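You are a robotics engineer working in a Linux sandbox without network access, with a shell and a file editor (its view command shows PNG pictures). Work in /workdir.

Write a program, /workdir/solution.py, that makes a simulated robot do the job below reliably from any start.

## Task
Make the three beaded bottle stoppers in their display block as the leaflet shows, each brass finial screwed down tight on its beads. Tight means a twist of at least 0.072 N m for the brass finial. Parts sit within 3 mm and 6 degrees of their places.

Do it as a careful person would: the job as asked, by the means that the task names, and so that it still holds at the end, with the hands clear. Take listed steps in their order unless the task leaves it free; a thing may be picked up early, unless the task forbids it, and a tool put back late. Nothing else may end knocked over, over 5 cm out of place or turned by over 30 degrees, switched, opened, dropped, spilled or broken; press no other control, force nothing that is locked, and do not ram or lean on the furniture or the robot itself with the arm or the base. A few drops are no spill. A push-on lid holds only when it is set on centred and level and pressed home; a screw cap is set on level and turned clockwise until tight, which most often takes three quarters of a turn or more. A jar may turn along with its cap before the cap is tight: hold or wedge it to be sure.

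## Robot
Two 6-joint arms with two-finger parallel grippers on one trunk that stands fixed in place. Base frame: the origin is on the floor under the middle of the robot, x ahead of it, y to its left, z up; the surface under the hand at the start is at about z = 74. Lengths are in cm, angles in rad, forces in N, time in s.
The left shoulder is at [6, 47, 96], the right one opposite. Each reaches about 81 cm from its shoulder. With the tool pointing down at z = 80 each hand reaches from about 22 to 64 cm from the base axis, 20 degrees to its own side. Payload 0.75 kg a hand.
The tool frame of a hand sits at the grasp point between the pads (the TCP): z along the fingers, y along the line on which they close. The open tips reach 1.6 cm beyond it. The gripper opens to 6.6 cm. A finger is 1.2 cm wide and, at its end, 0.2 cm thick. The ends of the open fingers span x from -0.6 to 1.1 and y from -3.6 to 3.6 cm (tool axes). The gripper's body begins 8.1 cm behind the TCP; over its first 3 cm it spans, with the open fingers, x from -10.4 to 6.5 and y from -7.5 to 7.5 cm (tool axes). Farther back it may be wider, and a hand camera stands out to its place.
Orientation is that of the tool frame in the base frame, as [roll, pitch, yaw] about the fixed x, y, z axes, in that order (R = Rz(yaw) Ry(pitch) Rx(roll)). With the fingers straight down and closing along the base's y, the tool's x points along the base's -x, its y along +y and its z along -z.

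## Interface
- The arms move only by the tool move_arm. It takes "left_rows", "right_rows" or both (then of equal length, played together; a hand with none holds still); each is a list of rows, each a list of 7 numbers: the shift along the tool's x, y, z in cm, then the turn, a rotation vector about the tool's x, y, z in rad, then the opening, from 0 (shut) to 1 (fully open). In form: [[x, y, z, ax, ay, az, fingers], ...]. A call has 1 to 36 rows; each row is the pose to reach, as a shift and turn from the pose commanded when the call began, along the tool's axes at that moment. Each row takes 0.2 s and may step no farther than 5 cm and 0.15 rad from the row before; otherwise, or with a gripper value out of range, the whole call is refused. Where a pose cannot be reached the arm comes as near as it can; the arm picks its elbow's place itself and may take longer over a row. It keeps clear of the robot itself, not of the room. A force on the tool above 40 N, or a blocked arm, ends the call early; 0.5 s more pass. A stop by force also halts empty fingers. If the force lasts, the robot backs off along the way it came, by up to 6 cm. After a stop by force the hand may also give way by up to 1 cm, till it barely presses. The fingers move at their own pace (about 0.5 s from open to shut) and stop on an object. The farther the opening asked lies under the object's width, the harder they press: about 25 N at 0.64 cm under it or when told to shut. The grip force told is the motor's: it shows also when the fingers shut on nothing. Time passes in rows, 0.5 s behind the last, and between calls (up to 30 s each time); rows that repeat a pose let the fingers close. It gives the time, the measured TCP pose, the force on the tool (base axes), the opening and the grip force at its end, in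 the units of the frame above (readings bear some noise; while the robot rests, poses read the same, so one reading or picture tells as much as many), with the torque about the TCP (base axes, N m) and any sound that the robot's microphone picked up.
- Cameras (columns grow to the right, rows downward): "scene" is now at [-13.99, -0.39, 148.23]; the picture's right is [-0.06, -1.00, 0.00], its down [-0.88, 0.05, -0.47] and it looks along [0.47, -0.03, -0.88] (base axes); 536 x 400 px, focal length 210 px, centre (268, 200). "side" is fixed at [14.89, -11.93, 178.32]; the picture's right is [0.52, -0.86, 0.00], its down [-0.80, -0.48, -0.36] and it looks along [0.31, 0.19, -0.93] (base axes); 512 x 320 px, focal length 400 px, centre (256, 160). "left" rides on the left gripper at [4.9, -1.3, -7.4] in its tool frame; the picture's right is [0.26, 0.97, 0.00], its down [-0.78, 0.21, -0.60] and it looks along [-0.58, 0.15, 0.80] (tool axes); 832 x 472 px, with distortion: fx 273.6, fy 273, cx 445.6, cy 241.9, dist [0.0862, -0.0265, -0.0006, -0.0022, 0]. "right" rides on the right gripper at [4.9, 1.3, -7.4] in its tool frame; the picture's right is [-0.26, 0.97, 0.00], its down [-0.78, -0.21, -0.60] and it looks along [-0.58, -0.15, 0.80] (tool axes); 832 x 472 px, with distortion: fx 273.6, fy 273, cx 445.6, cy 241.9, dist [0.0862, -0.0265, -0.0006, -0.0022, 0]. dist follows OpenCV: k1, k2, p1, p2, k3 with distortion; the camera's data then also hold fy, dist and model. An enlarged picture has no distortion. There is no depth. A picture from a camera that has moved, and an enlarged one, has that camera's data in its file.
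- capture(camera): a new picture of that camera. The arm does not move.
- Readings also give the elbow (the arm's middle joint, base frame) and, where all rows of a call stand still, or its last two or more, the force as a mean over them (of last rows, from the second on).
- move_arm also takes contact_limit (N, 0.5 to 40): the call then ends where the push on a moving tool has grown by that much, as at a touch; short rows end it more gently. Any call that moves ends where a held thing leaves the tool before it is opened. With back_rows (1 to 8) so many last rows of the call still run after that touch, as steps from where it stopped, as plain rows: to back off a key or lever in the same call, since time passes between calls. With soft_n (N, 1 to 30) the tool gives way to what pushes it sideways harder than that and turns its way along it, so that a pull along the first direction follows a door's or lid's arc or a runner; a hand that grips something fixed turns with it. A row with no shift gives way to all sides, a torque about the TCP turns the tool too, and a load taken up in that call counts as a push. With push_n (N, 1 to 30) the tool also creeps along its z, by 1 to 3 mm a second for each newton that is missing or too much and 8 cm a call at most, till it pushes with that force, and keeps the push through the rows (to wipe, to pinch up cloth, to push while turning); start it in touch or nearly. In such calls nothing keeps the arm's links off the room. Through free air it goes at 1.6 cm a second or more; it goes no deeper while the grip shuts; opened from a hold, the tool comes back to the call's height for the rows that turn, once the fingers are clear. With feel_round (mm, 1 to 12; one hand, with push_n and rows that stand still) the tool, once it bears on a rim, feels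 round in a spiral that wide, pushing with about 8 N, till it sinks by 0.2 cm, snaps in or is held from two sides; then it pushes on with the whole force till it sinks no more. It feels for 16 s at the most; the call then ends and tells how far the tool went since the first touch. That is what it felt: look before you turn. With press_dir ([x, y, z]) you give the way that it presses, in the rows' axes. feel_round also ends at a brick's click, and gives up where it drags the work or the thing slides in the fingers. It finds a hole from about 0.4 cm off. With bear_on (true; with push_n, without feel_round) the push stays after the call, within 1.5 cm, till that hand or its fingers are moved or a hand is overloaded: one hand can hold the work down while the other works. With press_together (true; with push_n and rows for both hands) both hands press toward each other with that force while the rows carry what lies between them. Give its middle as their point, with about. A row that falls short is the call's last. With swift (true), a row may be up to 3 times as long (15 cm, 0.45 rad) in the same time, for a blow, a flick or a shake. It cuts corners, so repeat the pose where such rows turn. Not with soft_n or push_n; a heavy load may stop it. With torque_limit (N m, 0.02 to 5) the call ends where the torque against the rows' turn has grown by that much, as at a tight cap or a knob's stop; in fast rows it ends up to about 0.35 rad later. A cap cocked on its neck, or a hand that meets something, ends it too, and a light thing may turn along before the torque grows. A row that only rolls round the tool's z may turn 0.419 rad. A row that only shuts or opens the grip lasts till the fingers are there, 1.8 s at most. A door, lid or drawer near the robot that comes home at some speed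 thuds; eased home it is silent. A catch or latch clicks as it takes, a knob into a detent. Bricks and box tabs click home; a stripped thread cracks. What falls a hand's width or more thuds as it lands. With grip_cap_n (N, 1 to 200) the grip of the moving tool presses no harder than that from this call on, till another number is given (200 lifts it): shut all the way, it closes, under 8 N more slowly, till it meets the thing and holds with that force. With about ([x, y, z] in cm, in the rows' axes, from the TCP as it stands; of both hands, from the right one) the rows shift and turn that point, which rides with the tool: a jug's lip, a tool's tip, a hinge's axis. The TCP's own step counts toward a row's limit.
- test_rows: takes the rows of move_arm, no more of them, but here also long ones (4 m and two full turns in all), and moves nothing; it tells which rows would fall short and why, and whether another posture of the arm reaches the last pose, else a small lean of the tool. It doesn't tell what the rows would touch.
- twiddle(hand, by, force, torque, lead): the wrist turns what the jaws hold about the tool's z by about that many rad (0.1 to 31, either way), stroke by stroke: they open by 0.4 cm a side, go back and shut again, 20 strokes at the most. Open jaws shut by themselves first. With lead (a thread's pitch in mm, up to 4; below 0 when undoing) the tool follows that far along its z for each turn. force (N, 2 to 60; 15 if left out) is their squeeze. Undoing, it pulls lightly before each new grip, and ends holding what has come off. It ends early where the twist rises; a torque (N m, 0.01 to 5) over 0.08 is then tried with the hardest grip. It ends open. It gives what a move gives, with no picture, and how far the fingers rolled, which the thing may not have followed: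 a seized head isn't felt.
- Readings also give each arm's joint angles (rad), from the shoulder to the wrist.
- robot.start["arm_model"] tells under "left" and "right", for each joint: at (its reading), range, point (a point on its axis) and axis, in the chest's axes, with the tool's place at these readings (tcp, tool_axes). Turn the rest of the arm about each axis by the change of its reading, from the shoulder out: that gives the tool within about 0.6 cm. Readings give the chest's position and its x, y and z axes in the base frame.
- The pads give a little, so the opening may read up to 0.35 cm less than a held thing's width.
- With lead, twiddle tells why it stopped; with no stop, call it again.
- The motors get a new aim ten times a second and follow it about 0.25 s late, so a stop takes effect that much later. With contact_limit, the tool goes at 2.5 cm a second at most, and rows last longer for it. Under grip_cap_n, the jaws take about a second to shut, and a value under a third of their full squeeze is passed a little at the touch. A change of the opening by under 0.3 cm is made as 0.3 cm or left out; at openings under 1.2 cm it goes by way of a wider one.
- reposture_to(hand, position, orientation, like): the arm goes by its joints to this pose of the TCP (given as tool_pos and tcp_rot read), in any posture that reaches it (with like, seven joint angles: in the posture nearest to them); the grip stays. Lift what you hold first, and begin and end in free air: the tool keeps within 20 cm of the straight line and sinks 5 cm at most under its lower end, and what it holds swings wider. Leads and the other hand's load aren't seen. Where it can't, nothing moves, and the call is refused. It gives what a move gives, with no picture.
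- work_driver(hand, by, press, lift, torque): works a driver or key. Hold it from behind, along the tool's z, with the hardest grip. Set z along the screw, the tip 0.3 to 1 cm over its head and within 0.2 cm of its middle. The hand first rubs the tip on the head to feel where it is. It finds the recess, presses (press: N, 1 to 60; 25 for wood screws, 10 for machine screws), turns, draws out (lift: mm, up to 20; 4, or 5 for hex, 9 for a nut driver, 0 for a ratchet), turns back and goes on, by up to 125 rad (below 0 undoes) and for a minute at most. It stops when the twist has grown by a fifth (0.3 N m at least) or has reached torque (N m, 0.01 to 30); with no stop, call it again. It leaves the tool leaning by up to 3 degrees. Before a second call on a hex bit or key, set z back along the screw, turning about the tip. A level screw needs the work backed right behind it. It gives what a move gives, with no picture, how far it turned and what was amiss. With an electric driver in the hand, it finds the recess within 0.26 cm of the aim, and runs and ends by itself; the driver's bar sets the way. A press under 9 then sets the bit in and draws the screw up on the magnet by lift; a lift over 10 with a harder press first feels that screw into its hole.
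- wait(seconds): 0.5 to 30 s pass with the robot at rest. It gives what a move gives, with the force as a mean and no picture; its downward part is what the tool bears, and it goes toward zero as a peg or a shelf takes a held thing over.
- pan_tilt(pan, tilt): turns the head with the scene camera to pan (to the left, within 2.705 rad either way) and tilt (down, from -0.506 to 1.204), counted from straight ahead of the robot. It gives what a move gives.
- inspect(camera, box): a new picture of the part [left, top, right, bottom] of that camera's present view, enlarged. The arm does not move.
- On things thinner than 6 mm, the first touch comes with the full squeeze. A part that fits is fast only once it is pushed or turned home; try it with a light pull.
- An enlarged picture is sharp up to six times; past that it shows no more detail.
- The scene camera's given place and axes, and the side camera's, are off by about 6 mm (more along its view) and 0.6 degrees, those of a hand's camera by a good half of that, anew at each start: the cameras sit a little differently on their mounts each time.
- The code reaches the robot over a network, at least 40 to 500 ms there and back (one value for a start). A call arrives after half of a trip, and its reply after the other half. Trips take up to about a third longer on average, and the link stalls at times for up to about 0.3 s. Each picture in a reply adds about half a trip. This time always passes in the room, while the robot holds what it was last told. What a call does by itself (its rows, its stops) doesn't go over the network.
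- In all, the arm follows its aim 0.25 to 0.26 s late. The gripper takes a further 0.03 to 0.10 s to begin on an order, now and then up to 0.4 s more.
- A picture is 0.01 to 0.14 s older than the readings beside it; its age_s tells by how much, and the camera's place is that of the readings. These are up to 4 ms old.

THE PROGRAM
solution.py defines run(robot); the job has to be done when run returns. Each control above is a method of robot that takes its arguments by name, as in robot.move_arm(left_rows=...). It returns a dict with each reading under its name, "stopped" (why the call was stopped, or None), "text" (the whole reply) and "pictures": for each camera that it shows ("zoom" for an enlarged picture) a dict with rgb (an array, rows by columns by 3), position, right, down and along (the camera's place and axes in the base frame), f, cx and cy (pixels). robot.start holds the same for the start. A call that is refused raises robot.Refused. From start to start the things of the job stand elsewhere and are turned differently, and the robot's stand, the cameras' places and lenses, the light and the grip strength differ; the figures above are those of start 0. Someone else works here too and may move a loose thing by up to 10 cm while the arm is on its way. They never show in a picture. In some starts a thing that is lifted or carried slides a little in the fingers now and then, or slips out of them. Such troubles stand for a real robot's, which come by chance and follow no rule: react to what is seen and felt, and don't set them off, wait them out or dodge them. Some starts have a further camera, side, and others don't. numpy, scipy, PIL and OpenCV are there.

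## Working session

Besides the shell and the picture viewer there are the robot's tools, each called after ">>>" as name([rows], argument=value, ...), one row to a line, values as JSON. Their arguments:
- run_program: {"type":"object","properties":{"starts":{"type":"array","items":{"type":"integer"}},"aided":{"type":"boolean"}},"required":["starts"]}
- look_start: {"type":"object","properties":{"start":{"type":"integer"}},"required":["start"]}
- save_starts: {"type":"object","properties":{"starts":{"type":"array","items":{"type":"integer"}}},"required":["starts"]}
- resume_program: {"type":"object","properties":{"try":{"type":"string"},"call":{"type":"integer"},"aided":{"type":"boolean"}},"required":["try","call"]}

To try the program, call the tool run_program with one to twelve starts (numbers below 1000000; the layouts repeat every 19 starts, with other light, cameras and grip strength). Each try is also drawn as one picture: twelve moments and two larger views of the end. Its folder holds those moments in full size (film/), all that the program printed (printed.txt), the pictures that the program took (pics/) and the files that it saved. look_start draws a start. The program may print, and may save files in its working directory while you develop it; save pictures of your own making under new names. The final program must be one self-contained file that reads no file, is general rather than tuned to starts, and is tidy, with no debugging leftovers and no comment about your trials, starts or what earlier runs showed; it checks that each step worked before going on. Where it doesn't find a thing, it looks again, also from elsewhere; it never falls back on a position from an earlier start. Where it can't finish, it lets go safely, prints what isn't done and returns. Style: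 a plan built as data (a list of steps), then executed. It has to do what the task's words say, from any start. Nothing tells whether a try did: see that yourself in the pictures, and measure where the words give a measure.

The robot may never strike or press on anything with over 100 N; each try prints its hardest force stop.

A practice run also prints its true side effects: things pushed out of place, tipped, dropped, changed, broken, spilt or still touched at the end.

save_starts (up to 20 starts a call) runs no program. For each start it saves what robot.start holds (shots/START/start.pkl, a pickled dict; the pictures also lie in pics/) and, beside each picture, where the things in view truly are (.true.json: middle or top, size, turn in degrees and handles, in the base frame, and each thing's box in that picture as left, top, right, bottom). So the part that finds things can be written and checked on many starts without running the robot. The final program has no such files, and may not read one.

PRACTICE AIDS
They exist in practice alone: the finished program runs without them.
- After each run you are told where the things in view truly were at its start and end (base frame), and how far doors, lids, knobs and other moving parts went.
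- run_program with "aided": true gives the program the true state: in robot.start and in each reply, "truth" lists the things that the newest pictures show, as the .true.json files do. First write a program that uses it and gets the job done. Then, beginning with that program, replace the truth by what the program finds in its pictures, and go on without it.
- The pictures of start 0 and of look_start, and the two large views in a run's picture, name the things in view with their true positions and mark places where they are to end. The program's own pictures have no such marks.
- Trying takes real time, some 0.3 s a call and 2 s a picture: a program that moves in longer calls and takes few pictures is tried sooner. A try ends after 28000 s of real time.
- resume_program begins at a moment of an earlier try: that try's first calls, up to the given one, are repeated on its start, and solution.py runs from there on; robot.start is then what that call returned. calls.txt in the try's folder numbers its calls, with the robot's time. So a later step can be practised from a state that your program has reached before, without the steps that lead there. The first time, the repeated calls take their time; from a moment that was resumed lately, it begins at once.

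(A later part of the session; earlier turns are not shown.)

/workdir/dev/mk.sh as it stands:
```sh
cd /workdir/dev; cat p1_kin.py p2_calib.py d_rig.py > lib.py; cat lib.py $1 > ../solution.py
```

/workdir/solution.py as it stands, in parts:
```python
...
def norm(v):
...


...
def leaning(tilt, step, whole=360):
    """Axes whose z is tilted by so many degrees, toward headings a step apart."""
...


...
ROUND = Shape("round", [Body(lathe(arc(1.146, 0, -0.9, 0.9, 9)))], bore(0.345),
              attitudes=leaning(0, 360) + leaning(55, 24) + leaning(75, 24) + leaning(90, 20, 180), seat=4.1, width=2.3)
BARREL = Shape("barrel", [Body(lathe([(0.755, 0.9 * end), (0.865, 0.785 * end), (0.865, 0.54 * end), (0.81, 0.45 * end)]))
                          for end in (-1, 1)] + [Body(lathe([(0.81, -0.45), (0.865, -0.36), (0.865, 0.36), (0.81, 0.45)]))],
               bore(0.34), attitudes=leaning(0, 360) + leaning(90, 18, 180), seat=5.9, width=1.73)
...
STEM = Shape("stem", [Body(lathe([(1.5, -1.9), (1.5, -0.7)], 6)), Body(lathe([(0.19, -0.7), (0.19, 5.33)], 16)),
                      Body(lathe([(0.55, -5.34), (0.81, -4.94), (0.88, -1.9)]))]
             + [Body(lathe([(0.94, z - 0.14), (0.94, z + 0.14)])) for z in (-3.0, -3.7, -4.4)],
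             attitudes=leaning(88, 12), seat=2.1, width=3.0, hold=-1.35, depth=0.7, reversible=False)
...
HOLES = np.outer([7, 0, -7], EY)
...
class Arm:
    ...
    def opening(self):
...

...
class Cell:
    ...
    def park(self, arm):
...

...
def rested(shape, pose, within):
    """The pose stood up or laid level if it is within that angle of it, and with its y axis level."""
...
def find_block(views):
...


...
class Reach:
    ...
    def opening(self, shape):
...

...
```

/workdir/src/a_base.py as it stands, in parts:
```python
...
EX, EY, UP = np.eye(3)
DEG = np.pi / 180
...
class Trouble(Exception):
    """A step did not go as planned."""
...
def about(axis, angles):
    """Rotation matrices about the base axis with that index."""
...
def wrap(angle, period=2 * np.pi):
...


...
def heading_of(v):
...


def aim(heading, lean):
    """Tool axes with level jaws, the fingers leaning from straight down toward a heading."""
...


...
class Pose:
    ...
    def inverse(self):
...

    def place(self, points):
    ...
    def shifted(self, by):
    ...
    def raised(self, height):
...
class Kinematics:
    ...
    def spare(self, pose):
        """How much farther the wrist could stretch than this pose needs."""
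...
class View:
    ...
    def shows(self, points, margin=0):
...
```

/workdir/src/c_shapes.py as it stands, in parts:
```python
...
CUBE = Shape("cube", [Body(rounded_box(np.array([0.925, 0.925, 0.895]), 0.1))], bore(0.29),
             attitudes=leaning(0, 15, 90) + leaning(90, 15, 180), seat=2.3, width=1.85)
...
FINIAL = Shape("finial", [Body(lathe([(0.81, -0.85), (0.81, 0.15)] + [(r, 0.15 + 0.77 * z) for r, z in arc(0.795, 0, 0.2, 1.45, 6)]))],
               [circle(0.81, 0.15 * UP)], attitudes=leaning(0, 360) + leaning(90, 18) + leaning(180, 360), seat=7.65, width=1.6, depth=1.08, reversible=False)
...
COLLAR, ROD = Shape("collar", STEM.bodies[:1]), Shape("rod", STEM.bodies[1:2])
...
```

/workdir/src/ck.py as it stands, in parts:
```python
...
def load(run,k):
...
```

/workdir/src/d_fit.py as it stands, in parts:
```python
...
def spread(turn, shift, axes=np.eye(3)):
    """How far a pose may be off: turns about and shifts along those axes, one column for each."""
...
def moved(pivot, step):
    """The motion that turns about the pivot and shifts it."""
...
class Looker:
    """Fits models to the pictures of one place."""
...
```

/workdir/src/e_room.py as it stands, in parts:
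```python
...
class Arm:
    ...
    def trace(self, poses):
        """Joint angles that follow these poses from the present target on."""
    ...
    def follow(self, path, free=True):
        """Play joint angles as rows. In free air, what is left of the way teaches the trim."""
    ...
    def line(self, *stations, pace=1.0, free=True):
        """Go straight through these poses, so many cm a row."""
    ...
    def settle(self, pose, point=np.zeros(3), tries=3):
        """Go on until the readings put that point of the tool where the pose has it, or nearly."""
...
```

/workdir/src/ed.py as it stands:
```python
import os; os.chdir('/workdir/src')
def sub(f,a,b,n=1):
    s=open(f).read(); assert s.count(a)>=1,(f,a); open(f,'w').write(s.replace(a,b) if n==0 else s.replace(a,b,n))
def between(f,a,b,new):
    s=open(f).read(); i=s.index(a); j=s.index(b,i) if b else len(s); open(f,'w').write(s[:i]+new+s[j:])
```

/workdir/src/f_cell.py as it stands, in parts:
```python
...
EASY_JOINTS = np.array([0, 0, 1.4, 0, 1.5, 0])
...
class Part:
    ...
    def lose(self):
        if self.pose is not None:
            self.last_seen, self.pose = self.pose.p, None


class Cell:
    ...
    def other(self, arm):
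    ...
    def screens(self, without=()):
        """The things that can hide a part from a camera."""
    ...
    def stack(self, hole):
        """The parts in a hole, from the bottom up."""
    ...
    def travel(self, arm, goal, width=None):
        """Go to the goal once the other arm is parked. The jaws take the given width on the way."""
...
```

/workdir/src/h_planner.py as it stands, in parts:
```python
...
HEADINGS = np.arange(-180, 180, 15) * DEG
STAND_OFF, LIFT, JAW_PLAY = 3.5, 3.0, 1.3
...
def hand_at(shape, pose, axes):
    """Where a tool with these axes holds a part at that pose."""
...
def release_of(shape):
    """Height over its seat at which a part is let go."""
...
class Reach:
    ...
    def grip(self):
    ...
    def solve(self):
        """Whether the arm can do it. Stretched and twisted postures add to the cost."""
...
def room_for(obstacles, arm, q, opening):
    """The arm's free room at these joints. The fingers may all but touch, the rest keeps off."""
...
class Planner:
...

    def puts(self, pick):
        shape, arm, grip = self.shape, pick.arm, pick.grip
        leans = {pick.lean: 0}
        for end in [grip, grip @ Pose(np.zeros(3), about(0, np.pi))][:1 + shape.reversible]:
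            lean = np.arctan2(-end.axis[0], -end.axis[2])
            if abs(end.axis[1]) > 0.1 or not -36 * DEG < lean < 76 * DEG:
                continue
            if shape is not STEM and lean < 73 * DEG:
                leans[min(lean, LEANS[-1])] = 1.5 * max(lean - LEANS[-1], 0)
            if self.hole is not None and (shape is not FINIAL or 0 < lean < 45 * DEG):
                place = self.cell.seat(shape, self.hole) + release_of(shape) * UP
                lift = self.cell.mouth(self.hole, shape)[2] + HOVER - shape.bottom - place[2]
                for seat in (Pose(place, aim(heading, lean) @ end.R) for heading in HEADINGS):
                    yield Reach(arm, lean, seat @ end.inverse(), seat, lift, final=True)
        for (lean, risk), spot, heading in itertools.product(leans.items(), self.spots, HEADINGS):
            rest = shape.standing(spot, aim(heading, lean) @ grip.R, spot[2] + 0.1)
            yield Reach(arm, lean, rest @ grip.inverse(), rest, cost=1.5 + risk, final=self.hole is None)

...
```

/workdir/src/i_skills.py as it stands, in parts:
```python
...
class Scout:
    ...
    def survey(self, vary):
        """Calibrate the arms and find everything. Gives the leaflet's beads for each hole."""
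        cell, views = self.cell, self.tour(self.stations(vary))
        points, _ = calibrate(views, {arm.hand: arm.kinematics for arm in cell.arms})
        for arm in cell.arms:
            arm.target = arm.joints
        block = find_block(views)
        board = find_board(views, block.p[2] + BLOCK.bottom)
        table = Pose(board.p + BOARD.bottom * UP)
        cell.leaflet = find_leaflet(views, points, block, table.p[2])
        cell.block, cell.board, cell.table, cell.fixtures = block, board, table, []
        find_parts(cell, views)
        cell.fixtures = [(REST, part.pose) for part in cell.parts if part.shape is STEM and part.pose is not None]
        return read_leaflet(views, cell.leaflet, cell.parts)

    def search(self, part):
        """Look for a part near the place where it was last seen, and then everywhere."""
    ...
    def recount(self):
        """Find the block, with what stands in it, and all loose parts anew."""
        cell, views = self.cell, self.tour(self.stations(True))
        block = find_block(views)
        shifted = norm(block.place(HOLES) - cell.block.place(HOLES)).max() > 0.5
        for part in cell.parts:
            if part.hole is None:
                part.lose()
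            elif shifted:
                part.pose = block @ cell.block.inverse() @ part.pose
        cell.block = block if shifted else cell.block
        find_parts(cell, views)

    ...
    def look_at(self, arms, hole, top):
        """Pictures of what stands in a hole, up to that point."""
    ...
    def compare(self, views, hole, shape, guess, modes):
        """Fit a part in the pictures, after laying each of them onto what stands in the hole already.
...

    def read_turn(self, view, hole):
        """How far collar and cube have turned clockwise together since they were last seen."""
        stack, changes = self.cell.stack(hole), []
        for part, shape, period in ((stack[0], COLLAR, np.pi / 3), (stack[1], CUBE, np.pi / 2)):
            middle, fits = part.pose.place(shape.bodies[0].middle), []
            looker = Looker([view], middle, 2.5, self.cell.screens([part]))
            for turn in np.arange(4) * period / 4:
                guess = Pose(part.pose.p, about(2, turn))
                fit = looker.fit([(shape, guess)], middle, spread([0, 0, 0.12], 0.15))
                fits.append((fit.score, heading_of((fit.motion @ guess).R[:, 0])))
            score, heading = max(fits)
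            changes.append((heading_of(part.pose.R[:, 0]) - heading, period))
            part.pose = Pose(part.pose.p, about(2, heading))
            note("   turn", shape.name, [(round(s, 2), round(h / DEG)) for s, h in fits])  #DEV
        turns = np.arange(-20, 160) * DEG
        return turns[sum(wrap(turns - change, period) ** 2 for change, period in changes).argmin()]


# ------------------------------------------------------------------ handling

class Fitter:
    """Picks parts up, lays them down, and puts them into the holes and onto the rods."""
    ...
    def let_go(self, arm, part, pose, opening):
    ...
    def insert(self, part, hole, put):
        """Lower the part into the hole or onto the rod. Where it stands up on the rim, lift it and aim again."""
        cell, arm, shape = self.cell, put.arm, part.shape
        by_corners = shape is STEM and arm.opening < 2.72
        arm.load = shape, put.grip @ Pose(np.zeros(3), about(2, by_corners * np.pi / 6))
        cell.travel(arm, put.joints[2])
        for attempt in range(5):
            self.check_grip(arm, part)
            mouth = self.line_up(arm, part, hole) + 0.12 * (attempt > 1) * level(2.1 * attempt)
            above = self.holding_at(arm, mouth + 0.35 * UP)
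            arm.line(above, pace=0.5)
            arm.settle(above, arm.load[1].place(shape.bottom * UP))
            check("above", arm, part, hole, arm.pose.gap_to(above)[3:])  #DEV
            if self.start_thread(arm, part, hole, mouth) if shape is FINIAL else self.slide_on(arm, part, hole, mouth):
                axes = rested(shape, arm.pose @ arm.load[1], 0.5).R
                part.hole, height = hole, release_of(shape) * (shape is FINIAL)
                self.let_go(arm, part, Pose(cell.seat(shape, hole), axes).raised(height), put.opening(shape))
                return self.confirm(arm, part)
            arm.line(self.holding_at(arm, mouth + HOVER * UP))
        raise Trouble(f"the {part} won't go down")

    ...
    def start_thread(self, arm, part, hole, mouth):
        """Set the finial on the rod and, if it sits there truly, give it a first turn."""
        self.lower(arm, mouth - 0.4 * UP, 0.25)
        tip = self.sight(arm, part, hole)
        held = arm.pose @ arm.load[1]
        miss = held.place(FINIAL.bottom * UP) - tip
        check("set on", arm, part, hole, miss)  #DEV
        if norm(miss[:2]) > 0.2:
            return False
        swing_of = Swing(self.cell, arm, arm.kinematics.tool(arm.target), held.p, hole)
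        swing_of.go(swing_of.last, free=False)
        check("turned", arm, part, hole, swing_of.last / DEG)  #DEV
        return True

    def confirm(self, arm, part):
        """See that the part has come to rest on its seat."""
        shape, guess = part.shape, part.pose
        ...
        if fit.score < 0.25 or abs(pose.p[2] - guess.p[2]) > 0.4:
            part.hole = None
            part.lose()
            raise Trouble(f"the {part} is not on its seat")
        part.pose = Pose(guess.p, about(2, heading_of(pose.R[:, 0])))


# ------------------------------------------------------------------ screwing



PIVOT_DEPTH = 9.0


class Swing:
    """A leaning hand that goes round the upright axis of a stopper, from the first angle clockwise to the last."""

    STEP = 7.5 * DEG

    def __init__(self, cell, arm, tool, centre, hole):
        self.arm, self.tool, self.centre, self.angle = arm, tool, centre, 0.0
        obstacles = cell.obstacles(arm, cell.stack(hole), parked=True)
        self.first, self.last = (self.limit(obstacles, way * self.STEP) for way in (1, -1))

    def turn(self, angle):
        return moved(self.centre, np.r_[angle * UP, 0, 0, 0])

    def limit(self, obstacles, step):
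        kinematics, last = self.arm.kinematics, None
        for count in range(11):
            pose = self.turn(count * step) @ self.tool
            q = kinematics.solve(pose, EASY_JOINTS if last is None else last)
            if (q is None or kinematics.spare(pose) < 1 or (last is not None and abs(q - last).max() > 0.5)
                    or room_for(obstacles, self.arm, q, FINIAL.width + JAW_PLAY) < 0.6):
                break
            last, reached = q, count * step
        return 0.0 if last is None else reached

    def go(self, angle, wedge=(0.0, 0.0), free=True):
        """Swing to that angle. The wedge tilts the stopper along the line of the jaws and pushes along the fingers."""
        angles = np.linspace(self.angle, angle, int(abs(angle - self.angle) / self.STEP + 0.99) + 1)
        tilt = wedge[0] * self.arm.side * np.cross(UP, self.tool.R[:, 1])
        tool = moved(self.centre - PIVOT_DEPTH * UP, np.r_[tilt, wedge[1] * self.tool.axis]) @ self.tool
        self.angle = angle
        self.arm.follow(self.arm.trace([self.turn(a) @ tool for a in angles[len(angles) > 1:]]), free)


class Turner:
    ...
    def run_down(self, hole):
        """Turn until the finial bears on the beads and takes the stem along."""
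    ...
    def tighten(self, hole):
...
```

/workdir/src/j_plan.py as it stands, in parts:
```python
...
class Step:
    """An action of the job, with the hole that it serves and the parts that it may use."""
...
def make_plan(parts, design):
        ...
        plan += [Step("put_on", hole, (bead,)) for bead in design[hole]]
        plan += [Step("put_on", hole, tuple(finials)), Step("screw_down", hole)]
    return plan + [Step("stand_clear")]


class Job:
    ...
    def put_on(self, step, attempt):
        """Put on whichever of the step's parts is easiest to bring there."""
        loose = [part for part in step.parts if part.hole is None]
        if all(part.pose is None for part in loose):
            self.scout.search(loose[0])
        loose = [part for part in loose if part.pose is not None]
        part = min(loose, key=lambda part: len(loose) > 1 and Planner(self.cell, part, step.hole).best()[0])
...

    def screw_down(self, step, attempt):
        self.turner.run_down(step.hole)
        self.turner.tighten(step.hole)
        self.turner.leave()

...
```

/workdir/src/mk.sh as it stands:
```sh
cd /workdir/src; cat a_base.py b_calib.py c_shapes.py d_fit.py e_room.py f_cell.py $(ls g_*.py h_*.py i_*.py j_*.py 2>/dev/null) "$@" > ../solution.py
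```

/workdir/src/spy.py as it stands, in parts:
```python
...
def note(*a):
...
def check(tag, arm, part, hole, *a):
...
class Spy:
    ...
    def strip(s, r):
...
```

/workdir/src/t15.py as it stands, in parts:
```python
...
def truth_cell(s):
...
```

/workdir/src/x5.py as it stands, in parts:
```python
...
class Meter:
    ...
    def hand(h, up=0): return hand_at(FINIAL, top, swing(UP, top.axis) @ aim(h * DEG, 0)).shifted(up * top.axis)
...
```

```bash
cd /workdir/src; python3 - <<'E'
exec(open('/workdir/src/ed.py').read())
between('i_skills.py','# ------------------------------------------------------------------ screwing',None,'''# ------------------------------------------------------------------ screwing

TURN = 2 * np.pi
PIVOT_DEPTH = 9.0
STROKES = np.array([30, 37.5, 45, 90, 97.5, 105]) * DEG


@dataclass
class Wedge:
    """How the hand jams a stem in its hole: it tilts it along the line of the jaws and pushes along the fingers.

    The allowance is how much farther a finial that is down on its beads may be turned with this wedge.
    """
    tilt: float = 0.0
    push: float = 0.0
    allowance: float = 3.5 * TURN


# Whenever the stem turns along with the finial, the next wedge takes over. The last three hold it against
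# twice the twist that counts as tight.
WEDGES = [Wedge(0, 0.15), Wedge(5 * DEG, 0.3), Wedge(6.5 * DEG, 0.5, 3 * TURN), Wedge(7.5 * DEG, 0.6, 150 * DEG),
          Wedge(8.5 * DEG, 0.6, 90 * DEG), Wedge(9 * DEG, 0.7, 45 * DEG)]


class Swing:
    """A leaning hand that goes round the upright axis of a stopper, from the first angle clockwise to the last."""

    STEP = 7.5 * DEG

    def __init__(self, cell, arm, tool, centre, hole, wedge=Wedge()):
        self.arm, self.tool, self.centre, self.angle = arm, tool, centre, 0.0
        obstacles = cell.obstacles(arm, cell.stack(hole), parked=True)
        self.first, self.last = (way * min(self.limit(obstacles, way, one) for one in (Wedge(), wedge)) for way in (1, -1))

    def pose(self, angle, wedge=Wedge()):
        tilt = wedge.tilt * self.arm.side * np.cross(UP, self.tool.R[:, 1])
        jam = moved(self.centre - PIVOT_DEPTH * UP, np.r_[tilt, wedge.push * self.tool.axis])
        return moved(self.centre, np.r_[angle * UP, 0, 0, 0]) @ jam @ self.tool

    def limit(self, obstacles, way, wedge):
        """How far the hand can go that way."""
        kinematics, last, reached = self.arm.kinematics, None, 0.0
        for angle in np.arange(11) * self.STEP:
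            pose = self.pose(way * angle, wedge)
            q = kinematics.solve(pose, EASY_JOINTS if last is None else last)
            if (q is None or kinematics.spare(pose) < 0.8 or (last is not None and abs(q - last).max() > 0.5)
                    or room_for(obstacles, self.arm, q, FINIAL.width + JAW_PLAY) < 0.5):
                break
            last, reached = q, angle
        return reached

    def go(self, angle, wedge=None):
        """Swing to that angle, either in free air or with the finial in the jaws and a wedge on the way."""
        angles = np.linspace(self.angle, angle, int(abs(angle - self.angle) / self.STEP + 0.99) + 1)
        if wedge is None:
            poses = [self.pose(on) for on in angles[len(angles) > 1:]]
        else:
            poses = [self.pose(on, wedge) for on in np.r_[self.angle, angles, angle]] + [self.pose(angle)]
        self.angle = angle
        self.arm.follow(self.arm.trace(poses), wedge is None)


class Turner:
    """Screws a finial down in strokes, since the arms can't reach it from straight above."""

    def __init__(self, cell, scout, widths):
        self.cell, self.scout, self.widths, self.swing, self.hole = cell, scout, widths, None, None

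    def come_to(self, hole):
        """Bring the open hand with the widest swing to the finial."""
        cell, pose, swings = self.cell, self.cell.stack(hole)[-1].pose, []
        for arm, lean, aside in itertools.product(cell.arms, np.array([30, 40, 50]) * DEG, (0, -30 * DEG, 30 * DEG)):
            tool = hand_at(FINIAL, pose, aim(heading_of(pose.p - arm.kinematics.shoulder) + aside, lean))
            swing = Swing(cell, arm, tool, pose.p, hole, WEDGES[-1])
            swings.append((min(swing.first - swing.last, STROKES[-1]) * (2 - lean) - 0.1 * abs(aside), swing))
        swing = max(swings, key=lambda found: found[0])[1]
        note("swings", [(s.arm.hand[0], round(s.first / DEG), round(s.last / DEG)) for _, s in swings if s.first - s.last], swing.arm.hand, swing.tool.axis)  #DEV
        if swing.first - swing.last < STROKES[0]:
            raise Trouble("no hand can turn the finial")
        self.swing, self.hole, tool = swing, hole, swing.tool
        cell.travel(swing.arm, swing.arm.solve(tool.shifted(-STAND_OFF * tool.axis), EASY_JOINTS), FINIAL.width + JAW_PLAY)
        self.watch([swing.arm, cell.other(swing.arm)])
        swing.go(0.0)

    def watch(self, arms):
        """Aim the swing at the finial. Gives the gap under it, and how far the stem has turned along."""
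        swing, hole, finial = self.swing, self.hole, self.cell.stack(self.hole)[-1]
        views = self.scout.look_at(arms, hole, finial.pose.p)
        followed = self.scout.read_turn(views, hole)
        base, fit = self.scout.compare(views, hole, FINIAL, finial.pose, spread(0, [0.15, 0.15, 0.25]))
        if fit.score < 0.25:
            finial.lose()
            raise Trouble("the finial is not on its rod")
        seen, seat = fit.motion.place(finial.pose.p), self.cell.seat(FINIAL, hole)
        gap = (base.motion.inverse().place(seen) - seat)[2]
        finial.pose = Pose(seat).raised(np.clip(gap, 0, release_of(FINIAL)))
        swing.tool, swing.centre = swing.tool.shifted(seen - swing.centre), seen
        check("watch", swing.arm, finial, hole, "gap %.2f followed %.0f" % (gap, followed / DEG), seen - seat)  #DEV
        return gap, followed

    def take_hold(self):
        """Shut the jaws on the finial's knurl. The opening tells if they are on the barrel below or on the dome."""
        swing, arm = self.swing, self.swing.arm
        for _ in range(4):
            arm.settle(swing.pose(swing.angle))
            arm.grip(0)
            excess = arm.opening - self.widths[FINIAL]
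            note("   hold", arm.opening, round(excess, 2))  #DEV
            if abs(excess) < 0.1:
                return
            arm.grip(FINIAL.width + JAW_PLAY)
            swing.tool = swing.tool.raised(0.15 * np.sign(excess))
        raise Trouble("the jaws find no hold on the finial")

    def stroke(self, angle, wedge):
        """Turn the finial clockwise by that angle, swing back with open jaws, and watch what came of it."""
        swing = self.swing
        start = (swing.first + swing.last + angle) / 2
        if abs(start - swing.angle) > 0.01:
            swing.go(start)
            self.watch([swing.arm])
        self.take_hold()
        swing.go(start - angle, wedge)
        swing.arm.grip(FINIAL.width + JAW_PLAY)
        swing.go(start)
        return self.watch([swing.arm])

    def screw_down(self):
        """Turn the finial until it is down on the beads and the hardest wedge no longer holds the stem."""
        strokes = STROKES[STROKES < self.swing.first - self.swing.last + 0.01]
        stage, left, gap = 0, WEDGES[0].allowance, release_of(FINIAL)
        for _ in range(int(12 * TURN / strokes[-1]) + 12):
            angle = strokes[-1] if stage < 2 or gap > 0.2 else strokes[:3][-1]
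            gap, followed = self.stroke(angle, WEDGES[stage])
            left -= (angle - followed) * (gap < 0.17)
            stage += followed > 15 * DEG
            note("  stroke", round(angle / DEG), "stage", stage, "left", round(left / DEG))  #DEV
            if stage == len(WEDGES) or left <= 0:
                break
            left = min(left, WEDGES[stage].allowance)
        if gap > 0.25 or (stage < len(WEDGES) and left > 0):
            raise Trouble("the finial does not come down on the beads")

    def face_front(self):
        """Turn the whole stopper until it shows the faces that the leaflet shows."""
        swing, (stem, cube) = self.swing, self.cell.stack(self.hole)[:2]
        for _ in range(6):
            self.watch([swing.arm, self.cell.other(swing.arm)])
            collar_turn, cube_turn = (heading_of(self.cell.block.R.T @ part.pose.R[:, 0]) for part in (stem, cube))
            angles = (cube_turn + 3 * DEG) % (TURN / 4) - 3 * DEG + np.array([0, TURN / 4])
            angle = min(angles, key=lambda turn: abs(wrap(collar_turn - turn - TURN / 12, TURN / 6)) + 0.05 * turn)
            note("  front", round(collar_turn / DEG), round(cube_turn / DEG), round(angle / DEG))  #DEV
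            if angle < 4 * DEG:
                return
            self.stroke(min(angle, swing.first - swing.last), Wedge())

    def leave(self):
        self.swing.go(0.0)
        tool = self.swing.tool
        self.swing.arm.line(tool.shifted(-STAND_OFF * tool.axis))
''')
between('i_skills.py','    def read_turn(self','\n\n# ------------------------------------------------------------------ handling','''    def read_turn(self, views, hole):
        """How far collar and cube have turned clockwise since they were last seen, less any sixths of a turn."""
        stem, cube = self.cell.stack(hole)[:2]
        lookers = [Looker([view], stem.pose.p, 3.0, self.cell.screens([stem, cube])) for view in views]

        def fitted(looker, turn, things, play):
            motion = moved(stem.pose.p, np.r_[-turn * UP, 0, 0, 0])
            fit = looker.fit([(shape, motion @ pose) for shape, pose in things], stem.pose.p, spread([0, 0, play], 0.15))
            return fit.score, turn - heading_of(fit.motion.R[:, 0])

        collar = [(COLLAR, stem.pose)]
        score, turn = max(fitted(lookers[0], turn * DEG, collar, 0.12) for turn in (0, 15, 30, 45))
        turn = wrap(turn - 18 * DEG, 60 * DEG) + 18 * DEG
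        scores = [sum(fitted(looker, turn + extra * DEG, collar + [(CUBE, cube.pose)], 0)[0] for looker in lookers)
                  for extra in (0, 60, 120)]
        note("   turn", round(score, 2), round(turn / DEG), np.array(scores))  #DEV
        for part in (stem, cube):
            part.pose = Pose(part.pose.p, about(2, -turn - np.argmax(scores) * 60 * DEG) @ part.pose.R)
        return turn
''')
sub('i_skills.py','swing_of.go(swing_of.last, free=False)','swing_of.go(swing_of.last, Wedge())')
sub('i_skills.py','''            part.hole = None
            part.lose()
            raise Trouble(f"the {part} is not on its seat")''','''            part.lose()
            raise Trouble(f"the {part} is not on its seat")''')
sub('f_cell.py','''            self.last_seen, self.pose = self.pose.p, None''','''            self.last_seen, self.pose, self.hole = self.pose.p, None, None''')
sub('h_planner.py','''                for seat in (Pose(place, aim(heading, lean) @ end.R) for heading in HEADINGS):''','''                for seat in (Pose(place, aim(heading, lean) @ end.R) for heading in self.seat_headings()):''')
sub('h_planner.py','''    def puts(self, pick):''','''    def seat_headings(self):
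        """A cube goes on square to one of the collar's flats."""
        if self.shape is not CUBE:
            return HEADINGS
        return HEADINGS[::2] + heading_of(self.cell.stack(self.hole)[0].pose.R[:, 0]) % (30 * DEG)

    def puts(self, pick):''')
sub('j_plan.py','''        self.turner.run_down(step.hole)
        self.turner.tighten(step.hole)
        self.turner.leave()''','''        if self.cell.stack(step.hole)[-1].shape is not FINIAL:
            self.put_on(step, attempt)
        self.turner.come_to(step.hole)
        self.turner.screw_down()
        self.turner.face_front()
        self.turner.leave()''')
sub('j_plan.py','Step("screw_down", hole)]','Step("screw_down", hole, tuple(finials))]')
E
grep -n "def confirm" -A14 i_skills.py
```

```text
314:    def confirm(self, arm, part):
315-        """See that the part has come to rest on its seat."""
316-        shape, guess = part.shape, part.pose
317-        views = self.scout.look_at([arm, self.cell.other(arm)], part.hole, guess.place(shape.top * UP))
318-        base, fit = self.scout.compare(views, part.hole, shape, guess, spread([0.02, 0.02, 0.15], [0.15, 0.15, 0.25]))
319-        pose = base.motion.inverse() @ fit.motion @ guess
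320-        check("confirm", arm, part, part.hole, round(fit.score, 2), pose.p - guess.p)  #DEV
321-        if fit.score < 0.25 or abs(pose.p[2] - guess.p[2]) > 0.4:
322-            part.lose()
323-            raise Trouble(f"the {part} is not on its seat")
324-        part.pose = Pose(guess.p, about(2, heading_of(pose.R[:, 0])))
325-
326-
327-# ------------------------------------------------------------------ screwing
328-
```

```bash
cd /workdir/src; python3 - <<'E'
exec(open('/workdir/src/ed.py').read())
between('i_skills.py','    def confirm(self, arm, part):','\n\n# ------------------------------------------------------------------ screwing','')
sub('i_skills.py','''                axes = rested(shape, arm.pose @ arm.load[1], 0.5).R
                part.hole, height = hole, release_of(shape) * (shape is FINIAL)
                self.let_go(arm, part, Pose(cell.seat(shape, hole), axes).raised(height), put.opening(shape))
                return self.confirm(arm, part)
''','''                axes = rested(shape, arm.pose @ arm.load[1], 0.5).R
                self.let_go(arm, part, Pose(cell.seat(shape, hole), axes), put.opening(shape))
                if not self.scout.sees_seated([arm, cell.other(arm)], part, hole, [axes], 0.25):
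                    raise Trouble(f"the {part} is not on its seat")
                return
''')
sub('i_skills.py','''    def read_turn(self''','''    def sees_seated(self, arms, part, hole, attitudes, least_score):
        """Whether the part rests on its seat in one of these attitudes. If not, it counts as lost."""
        shape, place = part.shape, self.cell.seat(part.shape, hole) + 0.35 * (part.shape is FINIAL) * UP
        views, sightings = self.look_at(arms, hole, place + shape.top * UP), []
        part.lose()
        for guess in (Pose(place, axes) for axes in attitudes):
            base, fit = self.compare(views, hole, shape, guess, spread([0.02, 0.02, 0.15], [0.15, 0.15, 0.25]))
            sightings.append((fit.score, base.motion.inverse() @ fit.motion @ guess))
        score, pose = max(sightings, key=lambda sighting: sighting[0])
        if score > least_score and abs(pose.p[2] - place[2]) < 0.45:
            part.pose, part.hole = Pose(np.r_[place[:2], pose.p[2]] if shape is FINIAL else place, about(2, heading_of(pose.R[:, 0]))), hole
            check("confirm", arms[0], part, hole, round(score, 2), pose.p - place)  #DEV
        else: note("not seated", part, score, pose.p - place)  #DEV
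        return part.hole is not None

    def has_fallen_home(self, part, hole):
        """Whether a part that was lost over its hole has come to rest on its seat."""
        if part.last_seen is None or norm((part.last_seen - self.cell.seat(part.shape, hole))[:2]) > 2.5:
            return False
        for arm in self.cell.arms:
            self.cell.park(arm)
        return self.sees_seated(self.cell.arms, part, hole, leaning(0, 22, 90 if part.shape in (CUBE, STEM) else 1), 0.4)

    def read_turn(self''')
sub('j_plan.py','''        loose = [part for part in step.parts if part.hole is None]
        if all(''','''        loose = [part for part in step.parts if part.hole is None]
        if any(self.scout.has_fallen_home(part, step.hole) for part in loose if part.pose is None):
            return
        if all(''')
sub('i_skills.py','''        block = find_block(views)
        shifted = norm(block.place(HOLES) - cell.block.place(HOLES)).max() > 0.5
        for part in cell.parts:
            if part.hole is None:
                part.lose()
            elif shifted:
                part.pose = block @ cell.block.inverse() @ part.pose
        cell.block = block if shifted else cell.block
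''','''        block = find_block(views)
        for part in cell.parts:
            if part.hole is None:
                part.lose()
            else:
                part.pose = block @ cell.block.inverse() @ part.pose
        cell.block = block
''')
open('x6.py','w').write("RESUME = '/workdir/runs/023_start42/ck/06.pkl'\nSTOP=7\n")
E
grep -n "STEP 6" /workdir/runs/023_start42/log.txt; sh mk.sh spy.py x6.py; python3 -c "import ast;ast.parse(open('/workdir/solution.py').read())"
cat > t32.py <<'E'
exec(open('/workdir/src/t15.py').read().split("if __name__")[0])
class Done(Exception): pass
for s in (0,1,2,4,9,12):
    cell=truth_cell(s)
    for p in cell.parts: p.pose=None
    t=Turner(cell,None,{})
    def travel(arm,*a): raise Done
    cell.travel=travel
    for h in (1,0,2):
        for sh in (STEM,CUBE,ROUND,BARREL,FINIAL):
            p=[p for p in cell.parts if p.shape is sh and p.hole is None][0]; p.hole=h; p.pose=Pose(cell.seat(sh,h))
        print(s,h,end=' '); t0=time.time()
        try: t.come_to(h)
        except Done: print('   ->',t.swing.arm.hand,round(t.swing.first/DEG),round(t.swing.last/DEG),round(time.time()-t0,1))
E
python3 t32.py 2>&1 | cut -c1-330
```

```text
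115: 196  320.6 ==== STEP 6 screw down (middle stopper) cpu 83
0 1 swings [('l', 45, -30), ('l', 75, 0), ('l', 15, -60), ('l', 52, -37), ('l', 75, -7), ('l', 22, -68), ('l', 22, -15), ('l', 30, -15), ('r', 15, -37), ('r', 45, -7), ('r', 30, -52), ('r', 60, -22), ('r', 0, -75), ('r', 15, -22), ('r', 15, -22)] left [ 0.45 -0.45 -0.77]
   -> left 52 -37 0.4
0 0 swings [('l', 75, -52), ('l', 75, -22), ('l', 45, -75), ('l', 75, -60), ('l', 75, -30), ('l', 45, -75), ('l', 22, -30), ('l', 45, -15)] left [ 0.38 -0.32 -0.87]
   -> left 75 -52 0.3
0 2 swings [('l', 7, 0), ('r', 45, -68), ('r', 75, -37), ('r', 15, -75), ('r', 52, -68), ('r', 75, -37), ('r', 22, -75), ('r', 15, -45), ('r', 30, -22)] right [ 0.37  0.33 -0.87]
   -> right 45 -68 0.4
1 1 swings [('l', 75, -60), ('l', 75, -30), ('l', 52, -75), ('l', 7, -68), ('l', 37, -37), ('l', 52, -15), ('l', 22, -37), ('l', 52, -15), ('r', 7, -22)] left [ 0.39 -0.31 -0.87]
   -> left 75 -60 0.2
1 0 swings [('l', 75, -75), ('l', 75, -52), ('l', 75, -75), ('l', 22, -52), ('l', 75, -7), ('l', 22, -52), ('l', 52, -15)] left [ 0.42 -0.27 -0.87]
   -> left 75 -75 0.2
1 2 swings [('l', 0, -37), ('l', 30, -7), ('l', 30, -7), ('l', 15, -15), ('l', 37, -7), ('l', 37, 0), ('r', 0, -15), ('r', 22, -37), ('r', 52, -7), ('r', 15, -15), ('r', 0, -22)] right [ 0.43  0.48 -0.77]
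   -> right 22 -37 0.3
2 1 swings [('l', 15, 0), ('l', 30, -15), ('l', 0, -45), ('r', 15, -37), ('r', 45, -7), ('r', 30, -45), ('r', 60, -15), ('r', 0, -75), ('r', 15, -22), ('r', 7, -22)] right [ 0.49  0.41 -0.77]
   -> right 30 -45 0.3
2 0 swings [('l', 30, -7), ('l', 0, -37), ('l', 45, -30), ('l', 75, 0), ('l', 15, -60), ('l', 22, -7), ('l', 22, -15), ('r', 0, -7)] left [ 0.49 -0.42 -0.77]
   -> left 45 -30 0.2
2 2 swings [('r', 37, -60), ('r', 68, -30), ('r', 7, -75), ('r', 52, -68), ('r', 75, -37), ('r', 22, -75), ('r', 15, -37), ('r', 22, -22)] right [ 0.41  0.29 -0.87]
   -> right 37 -60 0.2
4 1 swings [('l', 15, 0), ('l', 37, -22), ('l', 7, -52), ('l', 22, 0), ('l', 15, -15), ('r', 37, -60), ('r', 68, -30), ('r', 7, -75), ('r', 45, -68), ('r', 75, -37), ('r', 15, -75), ('r', 15, -37), ('r', 22, -22)] right [ 0.37  0.34 -0.87]
   -> right 37 -60 0.2
4 0 swings [('l', 52, -37), ('l', 75, -7), ('l', 22, -68), ('l', 60, -45), ('l', 75, -15), ('l', 30, -75), ('l', 22, -22), ('l', 37, -15), ('r', 7, 0), ('r', 0, -15), ('r', 0, -22)] left [ 0.46 -0.44 -0.77]
   -> left 60 -45 0.3
4 2 swings [('r', 60, -75), ('r', 75, -52), ('r', 30, -75), ('r', 68, -7), ('r', 15, -52), ('r', 37, -37), ('r', 15, -52), ('r', 37, -22)] right [ 0.39  0.31 -0.87]
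   -> right 60 -75 0.2
9 1 swings [('l', 45, -22), ('l', 15, -52), ('l', 52, -37), ('l', 75, -7), ('l', 22, -68), ('l', 22, -15), ('l', 30, -15), ('r', 60, -75), ('r', 75, -52), ('r', 30, -75), ('r', 60, -75), ('r', 75, -52), ('r', 30, -75), ('r', 22, -52), ('r', 37, -22)] right [ 0.35  0.36 -0.87]
   -> right 60 -75 0.5
9 0 swings [('l', 75, -52), ('l', 75, -22), ('l', 45, -75), ('l', 75, -60), ('l', 75, -30), ('l', 45, -75), ('l', 22, -37), ('l', 45, -15), ('r', 30, -7), ('r', 0, -22), ('r', 0, -37), ('r', 0, -30), ('r', 7, -22)] left [ 0.34 -0.37 -0.87]
   -> left 75 -52 0.5
9 2 swings [('r', 75, -75), ('r', 75, -75), ('r', 52, -75), ('r', 7, -68), ('r', 52, -22), ('r', 15, -60), ('r', 52, -22)] right [ 0.38  0.33 -0.87]
   -> right 75 -75 0.3
12 1 swings [('l', 75, -75), ('l', 75, -68), ('l', 75, -75), ('l', 22, -60), ('l', 75, -7), ('l', 22, -60), ('l', 75, -15)] left [ 0.44 -0.25 -0.87]
   -> left 75 -75 0.2
12 0 swings [('l', 75, -75), ('l', 75, -75), ('l', 75, -75), ('l', 22, -75), ('l', 75, -7), ('l', 22, -75), ('l', 37, -15)] left [ 0.46 -0.19 -0.87]
   -> left 75 -75 0.3
12 2 swings [('l', 22, -45), ('l', 68, -15), ('l', 7, -45), ('l', 60, -7), ('l', 60, -7)] left [ 0.5  -0.05 -0.87]
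   -> left 68 -15 0.2
```

```bash
cd /workdir/src; python3 - <<'E'
exec(open('/workdir/src/ed.py').read())
sub('i_skills.py','[30, 37.5, 45, 90, 97.5, 105]','[30, 37.5, 45, 82.5, 90, 97.5, 105]')
sub('i_skills.py','followed > 15 * DEG','followed > 13 * DEG')
E
sh mk.sh spy.py x6.py
```

```text
(no output)
```

>>> resume_program(try="023_start42", call=196, aided=true)

```text
start 42: the program ran to its end; ended at 728 s after 227 calls; force stops 0; side effects: none; picture: runs/035_start42/film.png
truly, at the start (base frame, cm): stopper stem middle [52.1, -23.0, 76.5], turned -90.0 degrees; teal cube bead middle [40.7, 33.7, 76.1], turned -94.0 degrees; white round bead middle [30.8, 39.3, 74.9], turned 24.0 degrees; pink barrel bead middle [32.9, 12.8, 76.1], turned 70.0 degrees; stopper stem middle [52.1, -29.2, 76.5], turned -90.0 degrees; purple cube bead middle [47.6, 10.6, 76.1], turned 60.0 degrees; yellow round bead middle [43.6, 10.6, 76.1], turned -89.0 degrees; teal barrel bead middle [38.9, 7.8, 76.1], turned -10.0 degrees; stopper stem middle [52.1, -35.4, 76.5], turned -90.0 degrees; pink cube bead middle [44.1, 1.9, 76.1], turned -32.0 degrees; blue round bead middle [44.6, 19.5, 76.1], turned 39.0 degrees; white barrel bead middle [25.7, -3.5, 74.9], turned -150.0 degrees; brass finial middle [32.8, -33.4, 76.1], turned -172.0 degrees; brass finial middle [53.0, -39.1, 76.1], turned 180.0 degrees; brass finial middle [34.8, -8.7, 76.1], turned -100.0 degrees; beige project board middle [45.5, -4.0, 75.1], turned -90.0 degrees
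truly, at the end (base frame, cm): stopper stem middle [52.1, -23.0, 76.5], turned -90.0 degrees; teal cube bead middle [40.7, 33.7, 76.1], turned -94.0 degrees; white round bead middle [30.8, 39.3, 74.9], turned 24.0 degrees; pink barrel bead middle [32.9, 12.8, 76.1], turned 70.0 degrees; stopper stem middle [51.9, -4.2, 81.5], turned 3.0 degrees; purple cube bead middle [51.9, -4.2, 81.7], turned -178.0 degrees; yellow round bead middle [52.0, -4.2, 83.5], turned -56.0 degrees; teal barrel bead middle [51.9, -4.2, 85.3], turned 20.0 degrees; stopper stem middle [52.1, -35.4, 76.5], turned -90.0 degrees; pink cube bead middle [44.1, 1.9, 76.1], turned -32.0 degrees; blue round bead middle [44.6, 19.5, 76.1], turned 39.0 degrees; white barrel bead middle [25.7, -3.5, 74.9], turned -150.0 degrees; brass finial middle [51.9, -4.2, 87.0], turned 147.0 degrees; brass finial middle [53.0, -39.1, 76.1], turned 180.0 degrees; brass finial middle [34.8, -8.7, 76.1], turned -100.0 degrees; display block middle [51.9, -4.1, 77.3], turned -90.0 degrees
screw down (middle stopper): the jaws find no hold on the finial
```

```bash
cat > /workdir/src/t33.py <<'E'
# summary of the screwing in runs
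import re,sys,glob,numpy as np
wrap=lambda a,p=360:(a+p/2)%p-p/2
for run in sys.argv[1:]:
  for d in sorted(glob.glob('/workdir/runs/'+run+'*')):
    print('##',d.split('/')[-1]); last=None; o=[]; holds=[]
    for l in open(d+'/log.txt'):
        if '====' in l:
            if o: print(' '.join(o)); print('   holds',' '.join(holds))
            o=[]; holds=[]; last=None; net=0
            if 'screw' in l: print(l.strip()[:90])
        if 'TROUBLE' in l or '!!' in l: o.append('\n'+l.strip()[:200]+'\n')
        if ' hold ' in l: holds.append(l.split()[-1])
        m=re.search(r'watch gap (\S+) followed (\S+) (\[.*?\])(?:  \| true (\[.*?\]) yaw (\S+) tilt (\S+) stem (\[.*?\]) yaw (\S+))?',l)
        if m:
            cur='g%s f%s'%(m[1],m[2])
            if m[4]:
                f,s=float(m[5]),float(m[8])
                if last: net-=wrap(f-s-last[0]+last[1]); cur+='/%d n%d'%(-wrap(s-last[1]),net)
                last=f,s; end=m[4]+' stem yaw '+m[8]
            else: end=m[3]
        m=re.search(r'stroke (\d+) stage (\d+)',l)
        if m: o.append('[%s %s s%s]'%(m[1],cur,m[2]))
        if ' front ' in l: o.append('{'+' '.join(l.split()[2:])+' '+cur+' '+end+'}')
    if o: print(' '.join(o)); print('   holds',' '.join(holds))
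E
python3 /workdir/src/t33.py 035; grep " turn " /workdir/runs/035*/log.txt | cut -c13- | tr -s ' ' | tr '\n' ';'; tail -3 /workdir/runs/035*/log.txt
```

```text
## 035_start42
196  321.0 ==== STEP 6 screw down (middle stopper) cpu 0
[105 g0.45 f8/9 n94 s0] [105 g0.49 f27/27 n173 s1] [105 g0.45 f-9/-9 n290 s1] [105 g0.41 f-2/-2 n394 s1] [105 g0.40 f-0/0 n502 s1] [105 g0.33 f-0/0 n607 s1] [105 g0.31 f-0/0 n709 s1] [105 g0.28 f1/1 n815 s1] [105 g0.28 f-2/-2 n923 s1] [105 g0.30 f-0/0 n1025 s1] [105 g0.25 f1/1 n1133 s1] [105 g0.20 f-2/-1 n1239 s1] [105 g0.20 f0/0 n1342 s1] [105 g0.23 f2/2 n1449 s1] [105 g0.18 f-1/-1 n1555 s1] [105 g0.14 f-1/-1 n1659 s1] [105 g0.14 f0/0 n1768 s1] [105 g0.13 f1/1 n1871 s1] [105 g0.08 f-1/-1 n1975 s1] [105 g0.05 f2/3 n2080 s1] [105 g0.08 f10/69 n2113 s1] [105 g0.10 f29/89 n2116 s2] [45 g0.07 f1/1 n2164 s2] [45 g0.04 f1/1 n2211 s2] [45 g0.04 f44/43 n2212 s3] [45 g-0.80 f10/11 n2211 s3] 
361  633.4 TROUBLE screw down (middle stopper) the jaws find no hold on the finial
 [98 g-0.00 f40/99 n2211 s1] [98 g0.03 f40/100 n2211 s2] [45 g0.07 f26/26 n2211 s3] [45 g0.12 f42/43 n2211 s4] [45 g0.20 f40/40 n2211 s5] [98 g0.11 f9/69 n2211 s5] {front -41 -134 46 g0.07 f-0/0 n2211 [51.9, -4.1, 87.0] stem yaw 49.0} {front -86 -180 0 g0.09 f-0/0 n2211 [51.9, -4.2, 87.0] stem yaw 3.0}
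   holds 0.05 0.08 0.0 0.05 0.05 0.0 0.05 0.08 0.0 0.05 0.05 0.0 0.05 0.05 0.0 0.05 0.05 0.0 0.08 0.05 0.0 0.05 0.05 0.03 0.0 0.0 0.1 0.13 0.1 0.1 finial 0.05 0.03 0.05 0.0 0.0 0.05 0.05
 turn 0.74 7 [1.24 1.01 1.02]; turn 0.58 0 [0.56 0.4 0.38]; turn 0.66 8 [0.64 0.53 0.46]; turn 0.66 27 [0.64 0.56 0.54]; turn 0.68 -9 [0.66 0.49 0.5 ]; turn 0.69 -2 [0.64 0.54 0.51]; turn 0.67 0 [0.61 0.53 0.5 ]; turn 0.68 0 [0.62 0.5 0.54]; turn 0.68 0 [0.56 0.53 0.5 ]; turn 0.69 1 [0.56 0.51 0.51]; turn 0.65 -2 [0.55 0.52 0.49]; turn 0.68 0 [0.57 0.53 0.53]; turn 0.7 1 [0.59 0.52 0.51]; turn 0.66 -2 [0.57 0.56 0.52]; turn 0.68 0 [0.58 0.51 0.52]; turn 0.67 2 [0.58 0.5 0.52]; turn 0.68 -1 [0.57 0.51 0.53]; turn 0.67 -1 [0.58 0.53 0.49]; turn 0.69 0 [0.56 0.52 0.52]; turn 0.68 1 [0.58 0.54 0.54]; turn 0.68 -1 [0.57 0.52 0.54]; turn 0.69 2 [0.59 0.51 0.54]; turn 0.61 10 [0.45 0.6 0.54]; turn 0.6 29 [0.44 0.63 0.45]; turn 0.65 0 [0.59 0.54 0.52]; turn 0.67 1 [0.62 0.51 0.48]; turn 0.63 1 [0.6 0.48 0.55]; turn 0.65 44 [0.67 0.5 0.48]; turn 0.57 10 [0.59 0.51 0.4 ]; turn 0.69 1 [1.32 1.1 0.85]; turn 0.67 0 [0.61 0.51 0.48]; turn 0.64 40 [0.52 0.64 0.48]; turn 0.69 40 [0.52 0.59 0.49]; turn 0.74 0 [0.68 0.57 0.55]; turn 0.68 26 [0.6 0.29 0.38]; turn 0.72 42 [0.64 0.61 0.54]; turn 0.64 40 [0.56 0.49 0.51]; turn 0.59 0 [0.66 0.49 0.47]; turn 0.66 9 [0.53 0.68 0.47]; turn 0.66 0 [1.22 0.98 0.96]; turn 0.74 0 [0.69 0.54 0.56]; turn 0.61 45 [0.72 0.44 0.41]; turn 0.59 0 [1.27 1. 0.97]; 421  722.7    watch gap 0.09 followed -0 [-0.09 -0.11  0.05]  | true [51.9, -4.2, 87.0] yaw 147.0 tilt 0 stem [51.9, -4.2, 81.5] yaw 3.0 tilt 0
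 421  722.7   front -86 -180 0
 423  727.5 ==== END
```

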